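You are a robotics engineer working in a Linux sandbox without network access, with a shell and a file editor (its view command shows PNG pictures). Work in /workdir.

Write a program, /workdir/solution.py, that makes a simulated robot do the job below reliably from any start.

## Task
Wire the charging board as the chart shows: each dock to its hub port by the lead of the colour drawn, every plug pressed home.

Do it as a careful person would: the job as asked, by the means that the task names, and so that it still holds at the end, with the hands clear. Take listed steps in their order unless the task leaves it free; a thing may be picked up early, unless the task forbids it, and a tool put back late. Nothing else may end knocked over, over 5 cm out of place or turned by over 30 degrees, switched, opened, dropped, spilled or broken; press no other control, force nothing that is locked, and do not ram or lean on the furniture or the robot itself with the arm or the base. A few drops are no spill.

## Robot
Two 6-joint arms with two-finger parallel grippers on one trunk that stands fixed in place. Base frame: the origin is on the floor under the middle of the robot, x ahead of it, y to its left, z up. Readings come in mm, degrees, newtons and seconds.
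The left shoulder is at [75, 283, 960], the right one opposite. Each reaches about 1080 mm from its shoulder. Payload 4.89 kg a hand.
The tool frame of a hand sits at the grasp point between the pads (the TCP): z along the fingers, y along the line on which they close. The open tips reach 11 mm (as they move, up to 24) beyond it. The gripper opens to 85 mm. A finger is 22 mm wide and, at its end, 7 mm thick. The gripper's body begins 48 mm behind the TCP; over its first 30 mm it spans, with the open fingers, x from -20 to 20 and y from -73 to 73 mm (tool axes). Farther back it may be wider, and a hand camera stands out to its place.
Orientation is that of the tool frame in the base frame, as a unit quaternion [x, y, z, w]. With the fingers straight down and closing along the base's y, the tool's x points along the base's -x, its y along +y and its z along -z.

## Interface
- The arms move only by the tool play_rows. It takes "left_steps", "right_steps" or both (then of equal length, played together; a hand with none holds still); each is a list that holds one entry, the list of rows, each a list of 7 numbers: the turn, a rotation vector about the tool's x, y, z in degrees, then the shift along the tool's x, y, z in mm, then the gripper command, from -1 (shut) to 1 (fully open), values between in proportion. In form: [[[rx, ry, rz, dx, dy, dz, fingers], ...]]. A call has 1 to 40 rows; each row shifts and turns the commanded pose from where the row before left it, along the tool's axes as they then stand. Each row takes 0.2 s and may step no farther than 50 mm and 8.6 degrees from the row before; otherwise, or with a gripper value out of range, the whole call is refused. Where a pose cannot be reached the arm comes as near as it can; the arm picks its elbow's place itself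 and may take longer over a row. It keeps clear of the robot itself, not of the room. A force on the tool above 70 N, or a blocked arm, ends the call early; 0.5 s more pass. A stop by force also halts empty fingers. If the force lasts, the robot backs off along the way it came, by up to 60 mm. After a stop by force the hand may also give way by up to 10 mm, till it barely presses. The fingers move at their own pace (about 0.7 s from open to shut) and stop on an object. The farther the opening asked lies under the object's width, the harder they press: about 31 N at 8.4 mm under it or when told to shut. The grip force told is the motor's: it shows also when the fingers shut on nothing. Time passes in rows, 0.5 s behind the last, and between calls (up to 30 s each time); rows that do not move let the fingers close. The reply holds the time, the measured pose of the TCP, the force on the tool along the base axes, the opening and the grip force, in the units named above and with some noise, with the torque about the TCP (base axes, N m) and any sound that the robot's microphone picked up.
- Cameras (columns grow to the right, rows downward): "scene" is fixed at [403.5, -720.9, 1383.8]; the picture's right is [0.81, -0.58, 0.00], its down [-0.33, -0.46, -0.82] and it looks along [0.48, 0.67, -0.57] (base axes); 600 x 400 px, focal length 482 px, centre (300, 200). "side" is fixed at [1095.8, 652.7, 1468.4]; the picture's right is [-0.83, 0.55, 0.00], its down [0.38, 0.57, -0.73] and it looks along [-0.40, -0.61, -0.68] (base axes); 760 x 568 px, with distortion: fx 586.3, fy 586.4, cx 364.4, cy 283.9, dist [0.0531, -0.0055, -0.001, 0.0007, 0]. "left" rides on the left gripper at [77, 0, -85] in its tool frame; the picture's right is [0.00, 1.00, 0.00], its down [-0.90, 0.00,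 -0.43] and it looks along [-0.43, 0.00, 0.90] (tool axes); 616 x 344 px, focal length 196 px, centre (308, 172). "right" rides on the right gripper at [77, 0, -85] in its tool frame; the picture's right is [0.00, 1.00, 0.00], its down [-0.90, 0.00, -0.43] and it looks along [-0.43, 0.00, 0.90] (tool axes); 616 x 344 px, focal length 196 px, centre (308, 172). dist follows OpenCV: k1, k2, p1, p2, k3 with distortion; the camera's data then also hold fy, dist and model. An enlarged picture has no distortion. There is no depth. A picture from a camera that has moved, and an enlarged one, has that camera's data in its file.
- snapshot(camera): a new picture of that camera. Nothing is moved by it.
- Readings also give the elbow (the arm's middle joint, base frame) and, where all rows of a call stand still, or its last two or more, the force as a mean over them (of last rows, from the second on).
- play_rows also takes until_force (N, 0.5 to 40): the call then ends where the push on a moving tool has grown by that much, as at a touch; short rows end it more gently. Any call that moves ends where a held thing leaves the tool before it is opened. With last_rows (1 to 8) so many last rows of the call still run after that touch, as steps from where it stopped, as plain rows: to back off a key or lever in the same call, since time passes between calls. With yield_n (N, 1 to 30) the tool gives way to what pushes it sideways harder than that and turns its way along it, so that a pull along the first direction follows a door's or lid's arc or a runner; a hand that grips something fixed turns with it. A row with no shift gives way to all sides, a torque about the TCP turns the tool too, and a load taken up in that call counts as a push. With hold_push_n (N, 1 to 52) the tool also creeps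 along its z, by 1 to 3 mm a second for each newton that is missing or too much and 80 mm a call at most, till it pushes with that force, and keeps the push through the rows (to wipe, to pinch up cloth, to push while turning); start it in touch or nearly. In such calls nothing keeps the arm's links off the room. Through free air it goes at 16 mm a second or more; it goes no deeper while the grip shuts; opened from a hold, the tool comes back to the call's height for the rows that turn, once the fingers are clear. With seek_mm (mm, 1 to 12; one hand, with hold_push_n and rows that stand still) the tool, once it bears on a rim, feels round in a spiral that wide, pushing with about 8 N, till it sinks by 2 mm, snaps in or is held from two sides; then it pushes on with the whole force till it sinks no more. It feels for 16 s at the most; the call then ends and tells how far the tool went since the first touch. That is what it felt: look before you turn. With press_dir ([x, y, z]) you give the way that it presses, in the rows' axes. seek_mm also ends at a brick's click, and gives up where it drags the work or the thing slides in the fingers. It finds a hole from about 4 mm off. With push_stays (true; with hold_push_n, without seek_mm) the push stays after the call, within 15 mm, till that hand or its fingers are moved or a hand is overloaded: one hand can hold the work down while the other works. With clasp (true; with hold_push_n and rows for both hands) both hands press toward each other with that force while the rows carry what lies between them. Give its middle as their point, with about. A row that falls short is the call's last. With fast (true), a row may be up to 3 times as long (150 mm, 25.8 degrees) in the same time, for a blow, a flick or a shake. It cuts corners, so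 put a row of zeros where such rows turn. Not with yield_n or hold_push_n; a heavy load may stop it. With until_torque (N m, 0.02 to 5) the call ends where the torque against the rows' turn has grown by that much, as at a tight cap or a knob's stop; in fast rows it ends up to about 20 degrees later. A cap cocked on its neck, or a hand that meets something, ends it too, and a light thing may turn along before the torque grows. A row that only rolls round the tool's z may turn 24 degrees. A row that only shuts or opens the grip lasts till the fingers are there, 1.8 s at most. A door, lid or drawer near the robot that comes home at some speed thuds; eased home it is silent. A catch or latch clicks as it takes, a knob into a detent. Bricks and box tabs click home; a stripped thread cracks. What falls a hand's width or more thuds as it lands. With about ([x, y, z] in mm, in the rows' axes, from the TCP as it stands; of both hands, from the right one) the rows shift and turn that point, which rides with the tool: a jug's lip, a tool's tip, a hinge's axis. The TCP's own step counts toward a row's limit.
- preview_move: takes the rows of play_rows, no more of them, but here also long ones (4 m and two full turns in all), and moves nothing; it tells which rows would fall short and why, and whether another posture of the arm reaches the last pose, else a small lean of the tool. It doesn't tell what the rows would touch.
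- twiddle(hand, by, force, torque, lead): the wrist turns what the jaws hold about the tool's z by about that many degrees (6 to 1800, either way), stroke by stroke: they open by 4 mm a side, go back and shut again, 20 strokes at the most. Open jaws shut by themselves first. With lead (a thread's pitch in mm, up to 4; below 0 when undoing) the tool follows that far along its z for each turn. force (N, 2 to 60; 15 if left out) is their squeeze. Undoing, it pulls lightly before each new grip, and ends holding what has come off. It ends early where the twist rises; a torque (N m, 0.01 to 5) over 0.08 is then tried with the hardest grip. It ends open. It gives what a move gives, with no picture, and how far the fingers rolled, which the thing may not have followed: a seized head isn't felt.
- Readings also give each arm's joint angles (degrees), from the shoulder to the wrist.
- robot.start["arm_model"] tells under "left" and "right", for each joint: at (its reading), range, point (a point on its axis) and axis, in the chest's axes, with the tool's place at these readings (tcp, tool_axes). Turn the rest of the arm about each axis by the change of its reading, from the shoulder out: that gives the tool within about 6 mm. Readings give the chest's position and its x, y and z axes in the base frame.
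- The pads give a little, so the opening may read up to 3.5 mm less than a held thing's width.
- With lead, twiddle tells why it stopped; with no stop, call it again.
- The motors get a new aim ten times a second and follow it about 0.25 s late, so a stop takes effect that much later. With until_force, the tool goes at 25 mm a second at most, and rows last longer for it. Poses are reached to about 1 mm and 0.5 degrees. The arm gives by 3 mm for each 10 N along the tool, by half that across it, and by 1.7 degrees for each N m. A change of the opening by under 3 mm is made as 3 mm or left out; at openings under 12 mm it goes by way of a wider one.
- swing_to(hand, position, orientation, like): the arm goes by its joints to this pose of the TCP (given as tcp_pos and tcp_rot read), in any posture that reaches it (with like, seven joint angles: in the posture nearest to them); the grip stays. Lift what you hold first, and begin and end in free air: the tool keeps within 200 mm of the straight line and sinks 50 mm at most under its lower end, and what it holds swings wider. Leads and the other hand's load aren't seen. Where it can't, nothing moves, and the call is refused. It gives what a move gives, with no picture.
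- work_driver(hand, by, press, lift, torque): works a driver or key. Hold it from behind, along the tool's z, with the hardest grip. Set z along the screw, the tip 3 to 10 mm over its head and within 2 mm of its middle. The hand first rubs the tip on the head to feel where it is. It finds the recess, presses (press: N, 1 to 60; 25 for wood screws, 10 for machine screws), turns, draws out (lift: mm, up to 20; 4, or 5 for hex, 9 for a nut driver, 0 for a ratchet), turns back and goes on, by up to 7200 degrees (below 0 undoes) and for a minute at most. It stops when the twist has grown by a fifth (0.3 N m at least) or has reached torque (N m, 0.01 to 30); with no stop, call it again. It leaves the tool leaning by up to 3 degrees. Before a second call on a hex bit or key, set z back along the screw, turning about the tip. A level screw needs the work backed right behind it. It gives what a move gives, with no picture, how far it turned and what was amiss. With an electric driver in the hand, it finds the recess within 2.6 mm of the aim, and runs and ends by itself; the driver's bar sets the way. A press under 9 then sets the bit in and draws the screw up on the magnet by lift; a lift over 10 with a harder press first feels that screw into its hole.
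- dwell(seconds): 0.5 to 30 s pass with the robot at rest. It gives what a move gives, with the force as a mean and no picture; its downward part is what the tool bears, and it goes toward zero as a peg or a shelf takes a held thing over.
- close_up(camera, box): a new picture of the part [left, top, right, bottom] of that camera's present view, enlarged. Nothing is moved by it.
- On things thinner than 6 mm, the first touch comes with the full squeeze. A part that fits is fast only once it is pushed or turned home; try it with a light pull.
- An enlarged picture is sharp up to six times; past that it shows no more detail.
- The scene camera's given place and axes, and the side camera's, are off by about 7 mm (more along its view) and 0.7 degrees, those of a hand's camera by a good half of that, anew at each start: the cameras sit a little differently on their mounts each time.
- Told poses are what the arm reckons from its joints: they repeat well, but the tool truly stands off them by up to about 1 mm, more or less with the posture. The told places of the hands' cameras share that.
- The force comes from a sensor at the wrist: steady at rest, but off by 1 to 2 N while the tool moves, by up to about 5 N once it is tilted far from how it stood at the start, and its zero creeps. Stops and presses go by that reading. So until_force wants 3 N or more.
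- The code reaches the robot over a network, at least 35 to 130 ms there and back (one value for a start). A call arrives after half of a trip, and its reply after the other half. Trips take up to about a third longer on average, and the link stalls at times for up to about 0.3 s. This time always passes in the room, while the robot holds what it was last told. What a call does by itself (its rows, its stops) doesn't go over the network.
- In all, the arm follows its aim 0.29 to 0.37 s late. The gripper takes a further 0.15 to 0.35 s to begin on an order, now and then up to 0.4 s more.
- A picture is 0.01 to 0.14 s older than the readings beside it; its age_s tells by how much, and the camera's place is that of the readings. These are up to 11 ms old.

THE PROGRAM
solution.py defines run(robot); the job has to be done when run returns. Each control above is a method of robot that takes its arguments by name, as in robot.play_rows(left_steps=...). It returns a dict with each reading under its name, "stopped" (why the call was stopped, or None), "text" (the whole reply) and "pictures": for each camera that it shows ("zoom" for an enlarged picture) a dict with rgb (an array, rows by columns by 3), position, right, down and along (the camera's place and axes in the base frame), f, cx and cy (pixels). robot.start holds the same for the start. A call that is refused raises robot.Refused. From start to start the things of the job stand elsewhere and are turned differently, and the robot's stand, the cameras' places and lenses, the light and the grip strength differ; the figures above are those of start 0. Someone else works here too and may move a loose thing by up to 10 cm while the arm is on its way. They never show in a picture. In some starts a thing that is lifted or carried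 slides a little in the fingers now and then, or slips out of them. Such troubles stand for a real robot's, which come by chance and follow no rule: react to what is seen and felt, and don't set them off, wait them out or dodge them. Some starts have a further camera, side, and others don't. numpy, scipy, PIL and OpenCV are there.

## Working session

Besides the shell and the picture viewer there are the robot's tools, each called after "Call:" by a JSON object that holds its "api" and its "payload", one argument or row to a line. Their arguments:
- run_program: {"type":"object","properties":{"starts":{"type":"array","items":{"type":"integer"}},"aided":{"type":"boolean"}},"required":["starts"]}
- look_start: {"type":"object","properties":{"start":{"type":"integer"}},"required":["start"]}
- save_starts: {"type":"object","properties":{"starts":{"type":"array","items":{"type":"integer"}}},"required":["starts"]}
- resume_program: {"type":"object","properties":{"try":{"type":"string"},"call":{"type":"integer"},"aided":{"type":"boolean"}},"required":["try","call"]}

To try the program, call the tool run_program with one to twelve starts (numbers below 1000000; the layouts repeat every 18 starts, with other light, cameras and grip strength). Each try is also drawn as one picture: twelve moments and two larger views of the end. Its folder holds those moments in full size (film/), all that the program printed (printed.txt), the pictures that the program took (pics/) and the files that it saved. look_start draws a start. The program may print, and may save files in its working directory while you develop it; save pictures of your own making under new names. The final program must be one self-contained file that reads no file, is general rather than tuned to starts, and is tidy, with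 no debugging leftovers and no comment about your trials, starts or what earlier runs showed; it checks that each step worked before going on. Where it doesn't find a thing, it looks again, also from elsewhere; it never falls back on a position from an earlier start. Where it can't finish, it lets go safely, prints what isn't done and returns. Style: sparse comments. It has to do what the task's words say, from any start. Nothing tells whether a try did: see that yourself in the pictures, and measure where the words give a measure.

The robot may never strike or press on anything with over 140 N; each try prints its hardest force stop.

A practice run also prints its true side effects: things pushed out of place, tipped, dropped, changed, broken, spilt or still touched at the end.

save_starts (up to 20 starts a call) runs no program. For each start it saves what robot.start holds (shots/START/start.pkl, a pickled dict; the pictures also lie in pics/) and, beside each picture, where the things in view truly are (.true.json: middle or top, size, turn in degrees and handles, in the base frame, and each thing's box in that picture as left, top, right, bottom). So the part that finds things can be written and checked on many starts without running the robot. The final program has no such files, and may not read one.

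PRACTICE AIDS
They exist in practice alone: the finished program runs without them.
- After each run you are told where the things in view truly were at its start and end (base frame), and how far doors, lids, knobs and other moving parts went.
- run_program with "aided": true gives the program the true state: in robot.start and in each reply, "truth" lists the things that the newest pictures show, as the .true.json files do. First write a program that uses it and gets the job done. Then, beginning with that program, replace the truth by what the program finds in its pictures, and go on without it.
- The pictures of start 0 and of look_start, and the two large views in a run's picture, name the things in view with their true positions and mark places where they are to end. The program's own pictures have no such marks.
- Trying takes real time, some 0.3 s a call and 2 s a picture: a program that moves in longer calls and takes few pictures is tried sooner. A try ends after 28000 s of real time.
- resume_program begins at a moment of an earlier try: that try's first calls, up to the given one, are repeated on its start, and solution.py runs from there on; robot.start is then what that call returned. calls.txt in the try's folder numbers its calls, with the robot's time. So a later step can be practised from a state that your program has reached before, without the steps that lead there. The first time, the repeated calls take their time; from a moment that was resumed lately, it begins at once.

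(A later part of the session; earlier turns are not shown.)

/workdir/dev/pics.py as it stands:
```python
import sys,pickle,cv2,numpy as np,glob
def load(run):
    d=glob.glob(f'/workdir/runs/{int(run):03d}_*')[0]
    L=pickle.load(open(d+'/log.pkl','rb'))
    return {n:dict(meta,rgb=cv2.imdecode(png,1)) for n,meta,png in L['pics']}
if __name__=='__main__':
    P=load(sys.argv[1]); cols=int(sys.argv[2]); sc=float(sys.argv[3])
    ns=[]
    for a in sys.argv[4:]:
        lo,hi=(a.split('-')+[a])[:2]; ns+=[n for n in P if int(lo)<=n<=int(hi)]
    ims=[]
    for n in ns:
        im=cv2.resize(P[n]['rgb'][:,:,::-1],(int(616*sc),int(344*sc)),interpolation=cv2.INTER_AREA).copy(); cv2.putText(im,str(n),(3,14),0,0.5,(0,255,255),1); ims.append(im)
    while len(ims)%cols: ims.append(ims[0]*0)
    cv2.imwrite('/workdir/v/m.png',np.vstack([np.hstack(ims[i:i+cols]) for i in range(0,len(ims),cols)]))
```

```bash
cd /workdir && ls dev runs && wc -l dev/p*.py && cat dev/build.sh && cat dev/p1_base.py
```

```text
dev:
build.sh
e1.py
e2.py
e3.py
e4.py
e5.py
e6.py
h.py
kin.py
lib0.py
mont.py
p1_base.py
p2_cell.py
p3_job.py
p9_debug.py
pics.py
t1.py
t2.py
t3.py
t4.py
t5.py
t6.py
t7.py
t8.py
t9.py
x0.pkl

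runs:
002_start0
003_start0
004_start0
005_start0
006_start0
007_start0
008_start0
009_start0
010_start0
  436 dev/p1_base.py
  226 dev/p2_cell.py
  531 dev/p3_job.py
   90 dev/p9_debug.py
   15 dev/pics.py
 1298 total
#!/bin/sh
cd /workdir
if [ "$1" = clean ]; then cat dev/p1_base.py dev/p2_cell.py dev/p3_job.py > solution.py
else cat dev/p1_base.py dev/p2_cell.py dev/p3_job.py dev/p9_debug.py $@ > solution.py; fi
python -c "import ast;ast.parse(open('solution.py').read())"
"""Wire the charging board as its chart shows.

One hand picks a plug off the table and lets the lead hang, the other takes the
hanging plug, and each hand presses its plug home. Millimetres and degrees.
Board frame: origin in the middle hub port, x toward the docks, z up.
Plug frame: origin in the middle of the body, x toward the tip, y across the width.
"""
import itertools
from collections import namedtuple
from functools import lru_cache

import cv2
import numpy as np
from numpy.linalg import inv, norm
from scipy.optimize import least_squares
from scipy.spatial.transform import Rotation

X, Y, Z = np.eye(3)

Kind = namedtuple("Kind", "length width thick metal")
HUB_PLUG = Kind(24, 17, 9, 9)
FLAT_PLUG = Kind(22, 13, 8, 7)
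ROUND_PLUG = Kind(24, 11, 10, 9)
RELIEF = 9

# hue, hue tolerance, least saturation
COLOURS = {"red": (3, 11, 0.5), "orange": (23, 8, 0.66), "green": (132, 22, 0.43),
           "blue": (219, 14, 0.48), "purple": (270, 22, 0.32)}

PORTS = np.array([[0, 84 - 42 * i, 0] for i in range(5)], float)
DOCKS = np.array([[101, 160 - 80 * i, 0] for i in range(5)], float)
TABLE = -44.4
# table, board, hub, its lugs, docks, their fittings, chart ledge, chart:
# x from, x to, half width, top, slope of the near face
BLOCKS = np.array([[-900, 900, 2000, TABLE, 0], [-43, 205, 210, -32, 0], [-33, 26, 110, 0, 0],
                   [-11, 11, 129, -25, 0], [72, 189, 192, 0, 0], [128, 189, 192, 15, 0],
                   [290, 500, 124, -25, 0], [301, 500, 212, 225, 0.57]], float)

JOINT_RANGE = np.array([[-168, 168], [-93, 110], [8, 160], [-60, 265], [16, 164], [-172, 172]])


class Setback(Exception):
    """A step did not work out; the job goes on from what is then seen and felt."""


# ---------------------------------------------------------------- geometry

def unit(v):
    return np.asarray(v, float) / norm(v)


def pose(rot=None, at=(0, 0, 0)):
    out = np.eye(4)
    if rot is not None:
        out[:3, :3] = rot
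    out[:3, 3] = at
    return out


def shift(by):
    return pose(at=by)


def turn(axis, degrees):
    return pose(Rotation.from_rotvec(np.radians(degrees) * np.asarray(axis)).as_matrix())


def frame(x, y, at=(0, 0, 0)):
    x = unit(x)
    y = unit(y - x * np.dot(x, y))
    return pose(np.column_stack([x, y, np.cross(x, y)]), at)


def place(frame_, points):
    return np.asarray(points, float) @ frame_[:3, :3].T + frame_[:3, 3]


def rotvec(a, b):
    return np.degrees(Rotation.from_matrix(a[:3, :3].T @ b[:3, :3]).as_rotvec())


def twist(six):
    return pose(Rotation.from_rotvec(np.radians(six[3:])).as_matrix(), six[:3])


def leaning(yaw, lean, roll=0):
    """Fingers down, then leaning away from the robot, then turned about the vertical."""
    return turn(Z, yaw) @ turn(X, roll) @ turn(Y, 180 - lean)


def angles(tool):
    yaw, roll, pitch = Rotation.from_matrix((tool @ turn(Y, -180))[:3, :3]).as_euler("ZXY", degrees=True)
    return np.array([yaw, -pitch, roll])


def track(stations, counts, ease=1):
    """Poses through the stations, with yaw and lean changing evenly so that the wrist never winds up."""
    points = [[*station[:3, 3], *angles(station)] for station in stations]
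    legs = [np.linspace(a, b, count + 1)[1:] for a, b, count in zip(points, points[1:], counts)]
    rows = np.vstack([*points[:1] * (ease - 1), *legs, *points[-1:] * (ease - 1)])
    rows = [rows[i:i + ease].mean(0) for i in range(len(rows) - ease + 1)]
    return [shift(row[:3]) @ leaning(*row[3:]) for row in rows]


def rows_needed(a, b, step):
    yaw, lean, roll = np.abs(angles(a) - angles(b))
    return int(max(norm(a[:3, 3] - b[:3, 3]) / step, (np.hypot(yaw, lean) + roll) / 8)) + 1


# ---------------------------------------------------------------- pictures

class View:
    def __init__(self, picture, fix=np.eye(4)):
        self.rgb = picture["rgb"].astype(np.float32) / 255
        self.told = frame(picture["right"], np.asarray(picture["down"]), picture["position"])
        self.pose = self.told @ fix
        self.f = picture["f"]
        self.centre = np.array([picture["cx"], picture["cy"]]) - 0.5
        self.size = np.array(self.rgb.shape[1::-1])
        self.masks = {}

    @property
    def eye(self):
        return self.pose[:3, 3]

    def project(self, points):
        local = (np.asarray(points) - self.eye) @ self.pose[:3, :3]
        return self.centre + self.f * local[..., :2] / np.maximum(local[..., 2:], 1)

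    def sees(self, points, margin=0):
        pixels = self.project(points)
        return np.all((pixels > margin) & (pixels < self.size - margin), axis=-1)

    def ray(self, pixels):
        flat = (np.asarray(pixels, float) - self.centre) / self.f
        return flat @ self.pose[:3, :2].T + self.pose[:3, 2]

    def on_level(self, pixels, z):
        ray = self.ray(pixels)
        return self.eye + ray * (z - self.eye[2]) / np.minimum(ray[..., 2:], -0.05)

    def scale(self, point):
        """Pixels per millimetre at the point."""
        return self.f / max((point - self.eye) @ self.pose[:3, 2], 1)

    def mask(self, colour):
        if colour not in self.masks:
            hue, tolerance, least = COLOURS[colour]
            hsv = cv2.cvtColor(cv2.GaussianBlur(self.rgb, (0, 0), 0.7), cv2.COLOR_RGB2HSV)
            h, s, v = cv2.split(hsv)
            near = np.abs((h - hue + 180) % 360 - 180) < tolerance
            self.masks[colour] = (near & (s > least) & (s * v > 0.05)).astype(np.float32)
        return self.masks[colour]

    def flat(self, image, plane, half, grain):
        """The image as it lies in the x-y plane of a frame; rows run along x."""
        return sample(image, self.project(place(plane, grid(half, grain))))


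def grid(half, grain):
    xs, ys = (np.arange(-round(h / grain), round(h / grain) + 1) * grain for h in half)
    return np.stack(np.meshgrid(xs, ys, [0.0], indexing="ij"), -1)[:, :, 0]


def sample(image, pixels):
    return cv2.remap(image, pixels.astype(np.float32), None, cv2.INTER_LINEAR)


def box_distance(points, half):
    return (np.abs(points[..., :2]) - half).max(-1)


def port_face(points):
    return np.minimum(box_distance(points, (2.8, 6.3)), -box_distance(points, (11.6, 7.1)))


def match(image, pattern):
    """Normalised correlation; a faint chequer keeps blank areas from matching."""
    chequer = np.indices(image.shape).sum(0) % 2
    return cv2.matchTemplate(image + np.float32(0.02) * chequer.astype(np.float32), pattern, cv2.TM_CCOEFF_NORMED)


def socket_pattern(kind, grain):
    if kind == HUB_PLUG:
        bright = port_face(grid((14, 10), grain))
    elif kind == FLAT_PLUG:
        bright = box_distance(grid((6, 6.5), grain), (1.9, 4.8))
    else:
        bright = norm(grid((6, 6), grain), axis=-1) - 3.2
    return cv2.GaussianBlur(np.clip(bright / grain + 0.5, 0, 1).astype(np.float32), (0, 0), 0.5 / grain)


def find_socket(view, board, at, kind, reach, grain=0.25):
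    """Where the socket near `at` (board frame) appears, and how well it matches."""
    pattern = socket_pattern(kind, grain)
    half = (np.array(pattern.shape) - 1) / 2 * grain + reach
    image = view.flat(view.rgb.mean(2), board @ shift(at), half, grain)
    score = match(image, pattern)
    i, j = np.unravel_index(score.argmax(), score.shape)
    if not (0 < i < len(score) - 1 and 0 < j < len(score) - 1):
        return at, 0.0
    peak = [k + (a - c) / (2 * (a + c - 2 * b) - 1e-9)
            for k, (a, b, c) in ((i, score[i - 1:i + 2, j]), (j, score[i, j - 1:j + 2]))]
    return at + np.append((np.array(peak) - (len(score) - 1) / 2) * grain, 0), score[i, j]


def find_hub(view, centre, reach=230):
    """The board's rough pose from the row of hub ports, or None."""
    grain = 1.5
    points = grid((16, 100), grain)
    pattern = sum(np.clip(port_face(points - port) / grain + 0.5, 0, 1) for port in PORTS)
    pattern = cv2.GaussianBlur(pattern.astype(np.float32), (0, 0), 1)
    grey = view.rgb.min(2)
    best, board = 0.6, None
    for dz, yaw in itertools.product(range(-48, 49, 12), range(-21, 22, 3)):
        plane = shift(centre + dz * Z) @ turn(Z, yaw)
        score = match(view.flat(grey, plane, (16 + reach, 100 + reach), grain), pattern)
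        if score.max() > best:
            best = score.max()
            peak = np.array(np.unravel_index(score.argmax(), score.shape)) - (np.array(score.shape) - 1) / 2
            board = plane @ shift(np.append(peak * grain, 0))
    return board


def sight_sockets(view, board, reach):
    """(socket index, kind, pixel) of each socket that shows clearly."""
    found = []
    for index, at in enumerate(np.vstack([PORTS, DOCKS])):
        if view.sees(place(board, at), 12):
            kinds = [HUB_PLUG] if index < len(PORTS) else [FLAT_PLUG, ROUND_PLUG]
            (spot, score), kind = max(((find_socket(view, board, at, k, reach), k) for k in kinds),
                                      key=lambda option: option[0][1])
            if score > 0.88:
                found.append((index, kind, view.project(place(board, spot))))
    return found


def adjust(sightings, board):
    """Board pose and camera mounting error that best explain (view, sockets) pairs."""
    sockets = np.vstack([PORTS, DOCKS])

    def unpack(x):
        return board @ shift(x[:3]) @ turn(Z, x[3]), twist(x[4:])

    def errors(x):
        trial, fix = unpack(x)
        out = [x[4:] / [60, 60, 60, 6, 6, 6]]
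        for view, found in sightings:
            view.pose = view.told @ fix
            for index, _, pixel in found:
                point = place(trial, sockets[index])
                out.append((view.project(point) - pixel) / view.scale(point))
        return np.concatenate(out)

    result = least_squares(errors, np.zeros(10), loss="soft_l1", f_scale=0.3)
    return *unpack(result.x), np.median(np.abs(errors(result.x)[6:]))


def read_chart(view, board):
    """{colour: (port index, dock index)} as drawn, or None if it can't be read."""
    grain = 1.0
    plane = board @ shift([380, 0, 90]) @ turn(Y, -60)
    rgb = view.flat(view.rgb, plane, (200, 300), grain)
    light, spread = rgb.min(2), rgb.max(2) - rgb.min(2)
    middle = light[80:-80, 150:-150]
    paper = (light > 0.7 * np.percentile(middle, 70)) & (spread < 0.3 * rgb.max(2))
    _, labels, stats, _ = cv2.connectedComponentsWithStats(paper.astype(np.uint8))
    sheet = np.zeros(paper.shape, np.uint8)
    corners = cv2.findNonZero((labels == 1 + stats[1:, 4].argmax()).astype(np.uint8))
    cv2.fillConvexPoly(sheet, cv2.convexHull(corners), 1)
    ends = {}
    for colour in COLOURS:
        drawn = (view.flat(view.mask(colour), plane, (200, 300), grain) > 0.5) & (sheet > 0)
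        icons = cv2.morphologyEx(drawn.astype(np.uint8), cv2.MORPH_OPEN, np.ones((7, 7), np.uint8))
        count, _, stats, centres = cv2.connectedComponentsWithStats(icons)
        if count < 3:
            return None
        pair = centres[1 + np.argsort(-stats[1:, 4])[:2]]
        ends[colour] = pair[np.argsort(pair[:, 1])]
    spots = np.array(list(ends.values()))
    gaps = np.diff(np.sort(spots[:, :, 0], axis=0), axis=0)
    if np.ptp(spots[:, :, 1], axis=0).max() > 30 or (gaps.max(0) > 1.4 * gaps.min(0)).any():
        return None
    ranks = np.argsort(np.argsort(-spots[:, :, 0], axis=0), axis=0)
    return {colour: (int(port), int(dock)) for colour, (port, dock) in zip(ends, ranks)}


# ---------------------------------------------------------------- plugs in pictures

@lru_cache(None)
def plug_parts(kind):
    """Corner points of the convex parts: body, strain relief, start of the cord."""
    radius = 2.5
    around = np.radians(np.arange(0, 360, 22.5) + 11.25)
    ring = np.column_stack([0 * around, np.cos(around), np.sin(around)])
    core = np.sign(ring) * [0, kind.width / 2 - radius, kind.thick / 2 - radius]
    body = [core + (radius - bevel) * ring + sign * (kind.length / 2 - 0.5 + bevel) * X
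            for sign in (-1, 1) for bevel in (0, 0.5)]

    def cone(*rings):
        return np.vstack([r * ring - (kind.length / 2 + back) * X for back, r in rings])

    return np.vstack(body), cone((0, 3.35), (RELIEF, 2.35)), cone((RELIEF - 1, 2.35), (RELIEF + 4, 2.35))


def outline(view, plug, kind):
    """Points along the plug's coloured silhouette, with their outward normals in the picture."""
    hulls = []
    for part in plug_parts(kind):
        points = place(plug, part)
        pixels = view.project(points)
        order = cv2.convexHull(pixels.astype(np.float32), returnPoints=False)[:, 0]
        edges = np.roll(pixels[order], -1, 0) - pixels[order]
        lengths = norm(edges, axis=1) + 1e-9
        hulls.append((points[order], pixels[order], edges[:, ::-1] * [1, -1] / lengths[:, None], lengths))
    scale = view.scale(plug[:3, 3])
    all_points, all_normals = [], []
    for index, (points, _, normals, lengths) in enumerate(hulls[:2]):
        ends = np.cumsum(lengths)
        along = np.linspace(0, ends[-1], (90, 30)[index], endpoint=False)
        edge = np.searchsorted(ends, along, side="right")
        share = (1 - (ends[edge] - along) / lengths[edge])[:, None]
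        spots = points[edge] * (1 - share) + np.roll(points, -1, 0)[edge] * share
        keep = view.sees(spots, 2)
        for _, corners, sides, _ in hulls[:index] + hulls[index + 1:]:
            keep &= (view.project(spots) @ sides.T - (corners * sides).sum(1)).max(1) > 0.8 * scale
        all_points.append(spots[keep])
        all_normals.append(normals[edge][keep])
    return np.vstack(all_points), np.vstack(all_normals)


def edge_offsets(view, colour, points, normals, reach, scale):
    """How far outward of each outline point the colour ends, in millimetres."""
    steps = np.linspace(-reach, reach, 21)
    pixels = view.project(points)[:, None] + normals[:, None] * (steps * scale)[:, None]
    return (2 * sample(view.mask(colour), pixels).mean(1) - 1) * reach


FREE = (30, 30, 30, 40, 40, 40)
COARSE = (4, 4, 4, 3, 3, 2, 2, 1.5, 1.5, 1, 1, 1)
FINE = (2, 1.5, 1, 1, 0.8, 0.8)
WIDE = (7, 7, 5, *COARSE, 0.8, 0.8)


def fit_plug(views, colour, kind, guess, play=FREE, reaches=COARSE, held=False):
    """The pose near `guess` that fits the silhouettes, and the share of outline that it explains."""
    plug, score = guess, 0.0
    play = np.append(play, 0.4)  # the last unknown is how far the colour bleeds
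    for reach in reaches:
        moved = np.concatenate([(inv(guess) @ plug)[:3, 3], rotvec(guess, plug), [0]])
        rows, errors, shares = [np.diag(1 / play)], [-moved / play], []
        for view in views:
            points, normals = outline(view, plug, kind)
            local = place(inv(plug), points)
            if held:  # the pads mirror the plug's colour along its sides
                keep = (np.abs(local[:, 1]) < kind.width / 2 - 1.2)
                points, normals, local = points[keep], normals[keep], local[keep]
            if len(points) < 10:
                return guess, 0.0
            scale = view.scale(plug[:3, 3])
            offsets = edge_offsets(view, colour, points, normals, reach, scale)
            start = view.project(points)
            slopes = [((view.project(place(plug @ step, local)) - start) * normals).sum(1) / (0.1 * scale)
                      for step in SMALL_STEPS]
            weights = (0.8 / reach) / np.hypot(1, 3 * offsets / reach) * (np.abs(offsets) < 0.97 * reach)
            rows.append(np.column_stack([*slopes, np.ones(len(points))]) * weights[:, None])
            errors.append(offsets * weights)
            misfit = np.abs(offsets - np.clip(np.median(offsets), -0.3, 0.3))
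            shares.append(np.clip(1.25 - misfit / 0.5, 0, 1).sum() / max(len(points), 20 if held else 80))
        plug = plug @ twist(np.linalg.lstsq(np.vstack(rows), np.concatenate(errors), rcond=None)[0][:6])
        score = np.mean(shares)
    return plug, score


SMALL_STEPS = [twist(0.1 * row) for row in np.eye(6)]

Blob = namedtuple("Blob", "pixel heading girth")


def thick_blobs(view, colour, scale):
    """Patches of the colour too thick to be cord; `scale` is one number or one for each pixel."""
    depth = (cv2.distanceTransform(view.mask(colour).astype(np.uint8), cv2.DIST_L2, 5) - 0.3) / scale
    count, labels = cv2.connectedComponents((depth > 3.0).astype(np.uint8))
    blobs = []
    for label in range(1, count):
        rows, columns = np.nonzero(labels == label)
        girth = depth[rows, columns].max()
        if len(rows) > 5 and 3.6 < girth < 16:
            pixels = np.column_stack([columns, rows])
            middle = pixels.mean(0)
            blobs.append(Blob(middle, np.linalg.svd(pixels - middle, full_matrices=False)[2][0], girth))
    return sorted(blobs, key=lambda blob: -blob.girth)


def lying_over(view, colour, scale):
    """The colours that cut this one's lead into pieces."""
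    count, labels, stats, _ = cv2.connectedComponentsWithStats(view.mask(colour).astype(np.uint8))
    disc = cv2.getStructuringElement(cv2.MORPH_ELLIPSE, (2 * int(6 * scale) + 1,) * 2)
    reached = sum(cv2.dilate((labels == label).astype(np.uint8), disc)
                  for label in range(1, count) if stats[label, 4] > 12 * scale ** 2)
    return {other for other in COLOURS if other != colour and (view.mask(other) * (reached > 1)).sum() > 6 * scale ** 2}


def meet(sights):
    """The point nearest to the rays through (view, pixel) pairs, and by how much they miss it."""
    rays = [(view.eye, unit(view.ray(pixel))) for view, pixel in sights]
    across = [np.eye(3) - np.outer(ray, ray) for _, ray in rays]
    point = np.linalg.solve(sum(across), sum(a @ eye for a, (eye, _) in zip(across, rays)))
    return point, max(norm(a @ (point - eye)) for a, (eye, _) in zip(across, rays))


Seen = namedtuple("Seen", "kind pose score")


def find_plugs(views, colour, kinds, near, within):
    """Plugs of the colour that two views show near a point, the best fit first."""
    found = []
    blobs = [thick_blobs(view, colour, view.scale(near))[:4] for view in views]
    for pair in itertools.product(*blobs):
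        point, miss = meet([(view, blob.pixel) for view, blob in zip(views, pair)])
        if miss > 4 or norm(point - near) > within:
            continue
        planes = [unit(np.cross(view.ray(blob.pixel), view.pose[:3, :2] @ blob.heading))
                  for view, blob in zip(views, pair)]
        sight = unit(sum(unit(view.eye - point) for view in views))
        axis = np.linalg.svd(np.vstack(planes + [0.15 * sight]))[2][2]
        face = Z if abs(axis[2]) < 0.7 else sight
        fits = []
        for kind, sign, roll in itertools.product(kinds, (1, -1), (0, 60, 120)):
            guess = frame(sign * axis, np.cross(face, sign * axis), point) @ turn(X, roll)
            fits.append(Seen(kind, *fit_plug(views, colour, kind, guess)))
        best = max(fits, key=lambda seen: seen.score + 0.1 * seen.pose[2, 2] ** 2)
        best = Seen(best.kind, *fit_plug(views, colour, best.kind, best.pose, reaches=FINE))
        if best.score > 0.55:
            found.append(best)
    return sorted(found, key=lambda seen: -seen.score)
```

```bash
cd /workdir && cat dev/p2_cell.py && cat dev/p9_debug.py && cat dev/h.py
```

```text
# ---------------------------------------------------------------- arms

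# x, y, z, radius of spheres that cover the hand behind the fingers (tool frame)
HAND = np.array([[0, 0, -110, 45], [0, 0, -150, 45], [0, 0, -195, 45], [0, 0, -242, 62],
                 [-41, 0, -100, 26], [83, 0, -100, 22], [55, 0, -112, 18]], float)
TIP = 24
CRUISE = 150


def finger_points(opening):
    """Points on the fingers and their linkage (tool frame)."""
    inner = opening / 2
    sections = [(TIP, 11, inner + 7), (TIP - 6, 11, inner + 13), (0, 12, inner + 13), (-14, 13, inner + 15),
                (-20, 14, inner + 32), (-43, 17, inner / 2 + 50), (-68, 19, inner / 6 + 66)]
    return np.array([[x, sign * y, z] for z, half, outer in sections for x in np.linspace(-half, half, 4)
                     for y in np.linspace(inner, outer, 3) for sign in (-1, 1)])


def distance_to(blocks, points):
    x, y, z = points.T[:, :, None]
    near, far, half, top, slope = blocks.T
    ahead = (near + slope * (z - TABLE) - x) / np.hypot(1, slope)
    out = np.stack([np.maximum(ahead, x - far), np.abs(y) - half, z - top])
    return (norm(np.maximum(out, 0), axis=0) + np.minimum(out.max(0), 0)).min(1)


class Arm:
    def __init__(self, name, start):
        self.name = name
        self.side = 1 if name == "right" else -1
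        self.note(start)
        self.aim = self.tool
        self.spread = 85
        self.camera = inv(self.tool) @ View(start["pictures"][name]).told
        self.fix = np.eye(4)
        self.board = None
        self.hold = None

    def note(self, reply):
        rot = Rotation.from_quat(reply[self.name + "_tcp_rot"]).as_matrix()
        self.tool = pose(rot, reply[self.name + "_tcp_pos"])
        self.opening = reply[self.name + "_opening"]

    def spheres(self, tool):
        """Spheres that cover the arm at a tool pose, or None where it can't reach."""
        base = np.array([60, -420 * self.side, 960])
        z = tool[:3, 2]
        wrist = tool[:3, 3] - 242 * z - base
        heading = np.arctan2(wrist[1], wrist[0]) - np.arcsin(self.side * 134 / max(norm(wrist[:2]), 134))
        out, across = np.array([np.cos(heading), np.sin(heading), 0]), np.array([-np.sin(heading), np.cos(heading), 0])
        w = unit(np.cross(z, across))
        knee = wrist - 100 * w
        reach, height = knee @ out, knee[2]
        bend = np.arccos(np.clip((reach ** 2 + height ** 2 - 425 ** 2 - 392 ** 2) / (2 * 425 * 392), -1, 1))
        lift = np.arctan2(reach, height) - np.arctan2(392 * np.sin(bend), 425 + 392 * np.cos(bend))
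        joints = np.degrees([heading, lift, bend, lift + bend + np.arctan2(w[2], w @ out), np.arccos(z @ across),
                             np.arctan2(np.cross(-w, tool[:3, 0]) @ z, -w @ tool[:3, 0])])
        if (joints < JOINT_RANGE[:, 0]).any() or (joints > JOINT_RANGE[:, 1]).any():
            return None
        elbow = 425 * (np.sin(lift) * out + np.cos(lift) * Z)
        links = np.vstack([np.linspace(0 * Z, elbow, 5) + 138 * self.side * across,
                           np.linspace(elbow, reach * out + height * Z, 6), knee])
        return np.vstack([np.column_stack([place(tool, HAND[:, :3]), HAND[:, 3]]),
                          np.column_stack([links + base, np.full(len(links), 62)])])


class Cell:
    """The two arms, their cameras and what they must keep clear of."""

    def __init__(self, robot):
        self.robot = robot
        self.arms = [Arm(name, robot.start) for name in ("right", "left")]
        self.board = shift([665, 0, 785])
        self.blocks = BLOCKS[:1]
        self.heard = ""

    def other(self, arm):
        return self.arms[arm is self.arms[0]]

    def gap(self, tools, opening=None):
        """The least room that arms at these poses have to the furniture and to each other."""
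        bodies, gaps = [], []
        for arm, tool in tools.items():
            spheres = arm.spheres(tool)
            if spheres is None:
                return -np.inf
            fingers = place(tool, finger_points(opening or arm.spread))
            spheres = np.vstack([spheres, np.column_stack([fingers, np.zeros(len(fingers))])])
            gaps.append((distance_to(self.blocks, place(inv(self.board), spheres[:, :3])) - spheres[:, 3]).min())
            bodies.append(spheres)
        for a, b in itertools.combinations(bodies, 2):
            gaps.append((norm(a[:, None, :3] - b[:, :3], axis=2) - a[:, 3:] - b[:, 3]).min() - 15)
        return min(gaps)

    def play(self, paths, **options):
        """Lead arms through equally long lists of poses; True if the call was stopped."""
        for first in range(0, min(map(len, paths.values())), 40):
            steps = {}
            for arm, path in paths.items():
                rows = []
                for goal in path[first:first + 40]:
                    step = [*rotvec(arm.aim, goal), *(inv(arm.aim) @ goal)[:3, 3], arm.spread / 42.5 - 1]
                    rows.append([float(value) for value in step])
                    arm.aim = goal
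                steps[arm.name + "_steps"] = [rows]
            reply = self.robot.play_rows(**steps, **options)
            self.heard = reply["text"]
            for arm in self.arms:
                arm.note(reply)
                if norm((arm.aim - arm.tool)[:3, 3]) > 5 or (reply["stopped"] and arm in paths):
                    arm.aim = arm.tool
            for arm in self.arms:
                if arm.hold and arm.opening < arm.hold.kind.width - 3.8:
                    arm.hold = None
                    raise Setback("a plug has left the fingers")
            if reply["stopped"]:
                return True
        return False

    @staticmethod
    def paths(stations, step=45, ease=1):
        """Rows through a list of {arm: pose}; the arms set out and arrive together."""
        ways = {arm: [arm.aim] + [station[arm] for station in stations] for arm in stations[0]}
        counts = np.max([[rows_needed(a, b, step) for a, b in zip(way, way[1:])] for way in ways.values()], axis=0)
        return {arm: track(way, counts, ease) for arm, way in ways.items()}

    def glide(self, arm, *goals, step=45):
        if self.play(self.paths([{arm: goal} for goal in goals], step)):
            raise Setback("the arm was stopped")

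    def travel(self, goals, cruise=None):
        """Move to {arm: pose}, by way of higher and wider poses where the straight way isn't free."""
        now = {arm: arm.aim for arm in self.arms}
        needed = min(self.gap(now), self.gap({**now, **goals}), 12) - 1

        def raised(arm, tool, lift):
            ends = place(inv(self.board), [arm.aim[:3, 3], goals[arm][:3, 3]])
            if cruise:
                level = cruise[arm]
            elif norm(ends[0, :2] - ends[1, :2]) < 25:
                level = -np.inf
            else:
                level = CRUISE if ends[:, 1].min() < 240 and ends[:, 1].max() > -240 else 60
            return shift(max(self.board[2, 3] + level - tool[2, 3], 0) * Z + lift * Z) @ tool

        for lift, inward, apart in DETOURS:
            stations = [{arm: raised(arm, arm.aim, lift) for arm in goals},
                        {arm: raised(arm, goal, lift) for arm, goal in goals.items()}, goals]
            if inward or apart:
                middle = {arm: shift([-inward, -arm.side * apart, 0]) @ track([stations[0][arm], stations[1][arm]], [2])[0]
                          for arm in goals}
                stations.insert(1, middle)
            paths = self.paths(distinct(stations, now), ease=5 if any(arm.hold for arm in goals) else 1)
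            if all(self.gap({**now, **dict(zip(paths, tools))}) > max(needed, -8) for tools in zip(*paths.values())):
                if self.play(paths):
                    raise Setback("the arm was stopped")
                return
        raise Setback("no free way for the arms")

    def lower(self, arm, goal, point, heights):
        """Come down over the goal in stages; returns the sideways error that the point still has."""
        error = np.zeros(3)
        for stage, height in enumerate(heights):
            goal_here = shift(height * Z) @ goal
            self.glide(arm, shift(error + (height - heights[stage - 1]) * Z) @ arm.aim if stage else goal_here, step=15)
            error = np.clip(place(goal_here, point) - place(arm.tool, point), -3, 3) * [1, 1, 0]
        return error

    def push(self, arm, depth, force, nudge=(0, 0, 0)):
        """Go straight down till the force has grown by so much; True if it has."""
        start = shift(nudge) @ arm.aim
        touched = self.play({arm: track([start, shift(-depth * Z) @ start], [int(depth / 3) + 1])}, until_force=force)
        if touched and norm((start - arm.tool)[:2, 3]) < 3:
            arm.aim = shift((arm.tool - start)[2, 3] * Z) @ start
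        return touched

    def grip(self, arm, opening):
        arm.spread = opening
        self.play({arm: [arm.aim]})

    def wait(self, seconds):
        self.robot.dwell(seconds=seconds)

    def look(self, arm, point, radius):
        """A picture of what lies within `radius` of the point."""
        local = place(inv(arm.tool @ arm.camera @ arm.fix), point)
        local[2] = max(local[2], 30)
        half = np.array([308, 172]) * np.clip(196 * radius / local[2] / 172, 1 / 6, 1)
        middle = np.clip([308, 172] + 196 * local[:2] / local[2], half, [616, 344] - half)
        box = [int(round(value)) for value in (*(middle - half), *(middle + half))]
        if half[0] > 290:
            return View(self.robot.snapshot(camera=arm.name)["pictures"][arm.name], arm.fix)
        return View(self.robot.close_up(camera=arm.name, box=box)["pictures"]["zoom"], arm.fix)

    def resting(self, arm):
        return shift([480, -430 * arm.side, 1060]) @ leaning(0, 0)

    def bring(self, arm, goal):
        """Move one arm, with the other one out of its way unless that holds something."""
        other = self.other(arm)
        if other.hold or np.allclose(other.aim, self.resting(other), atol=5):
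            return self.travel({arm: goal})
        try:
            self.travel({arm: goal, other: self.resting(other)})
        except Setback:
            self.travel({other: self.resting(other)})
            self.travel({arm: goal})

    def viewpoints(self, arm, point, stances, distance):
        """Those poses, one for each (yaw, lean), from which the camera can be aimed at the point."""
        spot = arm.camera[:3, 3] + distance * unit([-0.33, 0, 0.94])
        tools = [shift(point) @ leaning(*stance) @ shift(-spot) for stance in stances]
        return [tool for tool in tools if self.gap({arm: tool}) > 12]


DETOURS = sorted(itertools.product((0, 70, 150), (0, 120), (0, 130)), key=sum)


def distinct(stations, start):
    kept = [start]
    for station in stations:
        if any(not np.allclose(goal, kept[-1][arm], atol=1e-3) for arm, goal in station.items()):
            kept.append(station)
    return kept[1:] or stations[-1:]


# ======================= development wrapper
import pickle, time, traceback, functools
np.set_printoptions(precision=2, suppress=True, linewidth=170)
class Spy:
    def __init__(s, robot):
        s.r = robot; s.start = robot.start; s.Refused = robot.Refused; s.n = 0; s.t = robot.start['time']; s.truth = {}; s.pics = 0; s.last = robot.start
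    def __getattr__(s, name):
        def call(**kw):
            reply = getattr(s.r, name)(**kw)
            s.n += 1; s.t = reply.get('time', s.t)
            if name in ('play_rows', 'dwell'): s.last = reply
            if reply.get('truth') and name in ('snapshot', 'close_up'):
                s.truth = reply['truth']
            for pic in reply.get('pictures', {}).values():
                s.pics += 1
                LOG['pics'].append((s.n, {k: v for k, v in pic.items() if k != 'rgb'}, cv2.imencode('.png', pic['rgb'])[1]))
            for line_ in reply['text'].split('\n'):
                if 'heard' in line_ or 'reach' in line_: say('   ~', line_[:200])
            if reply.get('stopped') and 'as much as was asked' not in reply['stopped']: say('   STOP', reply['stopped'][:200])
            return reply
        return call
LOG = {'pics': []}
SPY = None
def say(*a):
    print(f'[{SPY.n} {SPY.t:.0f}s]' if SPY else '', *a)
def six(T):
    return np.concatenate([T[:3, 3], Rotation.from_matrix(T[:3, :3]).as_euler('xyz', degrees=True)])
def wrap(obj, name, after=None, before=None):
    g = globals() if obj is None else None
    f = g[name] if g else getattr(obj, name)
    def w(*a, **k):
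        if before: before(*a, **k)
        r = f(*a, **k)
        if after: after(r, *a, **k)
        return r
    if g: g[name] = w
    else: setattr(obj, name, w)
def truths(colour):
    return [(t['size'][0], t['centre'], t.get('yaw'), t.get('tilt')) for t in (SPY.truth or []) if t['name'] == colour + ' plug']
def mid(kind, plug):
    return place(plug, [(kind.metal - RELIEF) / 2, 0, 0])
def ginfo(h):
    return f'grip {h.grip[:3,3]} slant {h.slant:.1f} front {place(inv(h.grip), [11, 0, TIP])[0]:.1f} fit {h.fit_to_press}'
for n_ in ('pick_up', 'take_hanging', 'plug_in', 'let_hang', 'unplug', 'press_again', 'lay_down'):
    if hasattr(Job, n_):
        wrap(Job, n_, before=lambda s, x, *a, n_=n_, **k: say('==', n_, getattr(x, 'name', ''), getattr(x, 'colour', '') or (x.hold.lead.colour if getattr(x, 'hold', None) else '')))
wrap(Job, 'calibrate', after=lambda r, s, arm: say('calib', arm.name, six(arm.board), six(arm.fix)))
wrap(None, 'find_plugs', after=lambda r, views, colour, *a: say('find_plugs', [(p.kind.width, mid(p.kind, p.pose), round(np.degrees(np.arctan2(p.pose[1, 1], p.pose[0, 1]))), p.pose[2, :2], round(float(p.score), 2)) for p in r], truths(colour)))
_fit = fit_plug
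def fit_plug(views, colour, kind, guess, play=FREE, reaches=COARSE, held=False):
    r = _fit(views, colour, kind, guess, play, reaches, held)
    if play is not FREE: say('  fit', colour, kind.width, 'moved', six(inv(guess) @ r[0]), 'score %.2f' % r[1])
    return r
wrap(Job, 'check_grip', after=lambda r, s, arm, *a: say('  ', arm.name, 'open', arm.opening, SPY.last[arm.name + '_gripper_force'], ginfo(arm.hold)))
def _pushed(r, s, arm, by, force, nudge=0):
    e = (arm.tool - arm.aim)[:3, 3]
    extra = ''
    if arm.hold:
        h = arm.hold
        extra = f'tip {place(inv(arm.board) @ arm.tool @ h.grip, (h.kind.length / 2 + h.kind.metal) * X) - h.end.socket}'
    say('  push', force, r, 'nudge', nudge, 'tool', arm.tool[:3, 3], 'err', e, 'F', SPY.last[arm.name + '_wrist_force'], extra)
wrap(Cell, 'push', after=_pushed)
_fs = find_socket
def find_socket(view, board, at, kind, reach, grain=0.25):
    r = _fs(view, board, at, kind, reach, grain)
    if grain != 0.25: say('  socket', at, 'off', r[0] - at, 'score %.2f' % r[1])
    return r
wrap(Job, 'survey', after=lambda r, s: say('survey', [(l.colour, l.spot, l.under) for l in s.leads]))
wrap(Job, 'inspect', before=lambda s: say('== inspect'), after=lambda r, s: say('inspected', [(l.colour, l.hub.state, l.dock.state) for l in s.leads]))
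_init = Setback.__init__
def _setback(s, *a):
    say('!! setback', *a); _init(s, *a)
Setback.__init__ = _setback
def final_pics(spy):
    spy.close_up(camera='scene', box=[150, 110, 450, 310])
_run = run
def run(robot):
    global SPY
    SPY = Spy(robot)
    t0 = time.process_time()
    try:
        _run(SPY)
    except Exception:
        traceback.print_exc(file=__import__('sys').stdout)
    try: final_pics(SPY)
    except Exception: traceback.print_exc(file=__import__('sys').stdout)
    say('END pics', SPY.pics, 'cpu %.0f' % (time.process_time() - t0))
    pickle.dump(LOG, open('log.pkl', 'wb'))
import sys,pickle,time
sys.path.insert(0,'/workdir/dev')
from pics import load
exec(open('/workdir/dev/p1_base.py').read()+open('/workdir/dev/p2_cell.py').read()+open('/workdir/dev/p3_job.py').read())
np.set_printoptions(precision=2,suppress=True,linewidth=150)
def six(T): return np.concatenate([T[:3, 3], Rotation.from_matrix(T[:3, :3]).as_euler('xyz', degrees=True)])
def draw(v,plug,kind,r=30,out=400):
    c=v.project(plug[:3,3]); k=out/(2*r*v.scale(plug[:3,3]))
    M=np.array([[k,0,out/2-k*c[0]],[0,k,out/2-k*c[1]]])
    im=cv2.warpAffine((v.rgb*255).astype(np.uint8),M,(out,out),flags=cv2.INTER_CUBIC)
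    pts,_=outline(v,plug,kind)
    for p in v.project(pts): cv2.circle(im,tuple(int(x) for x in np.round(M@[*p,1])),1,(255,255,0),-1)
    return im[:,:,::-1]
def fixes(run):
    import glob,re
    t=open(glob.glob(f'/workdir/runs/{int(run):03d}_*')[0]+'/printed.txt').read(); F={};B={}
    for m in re.finditer(r'calib (\w+) \[(.*?)\] \[(.*?)\]',t):
        for D,g in((B,2),(F,3)):
            x=np.array(m.group(g).split(),float); D[m.group(1)]=pose(Rotation.from_euler('xyz',x[3:],degrees=True).as_matrix(),x[:3])
    return F,B
```

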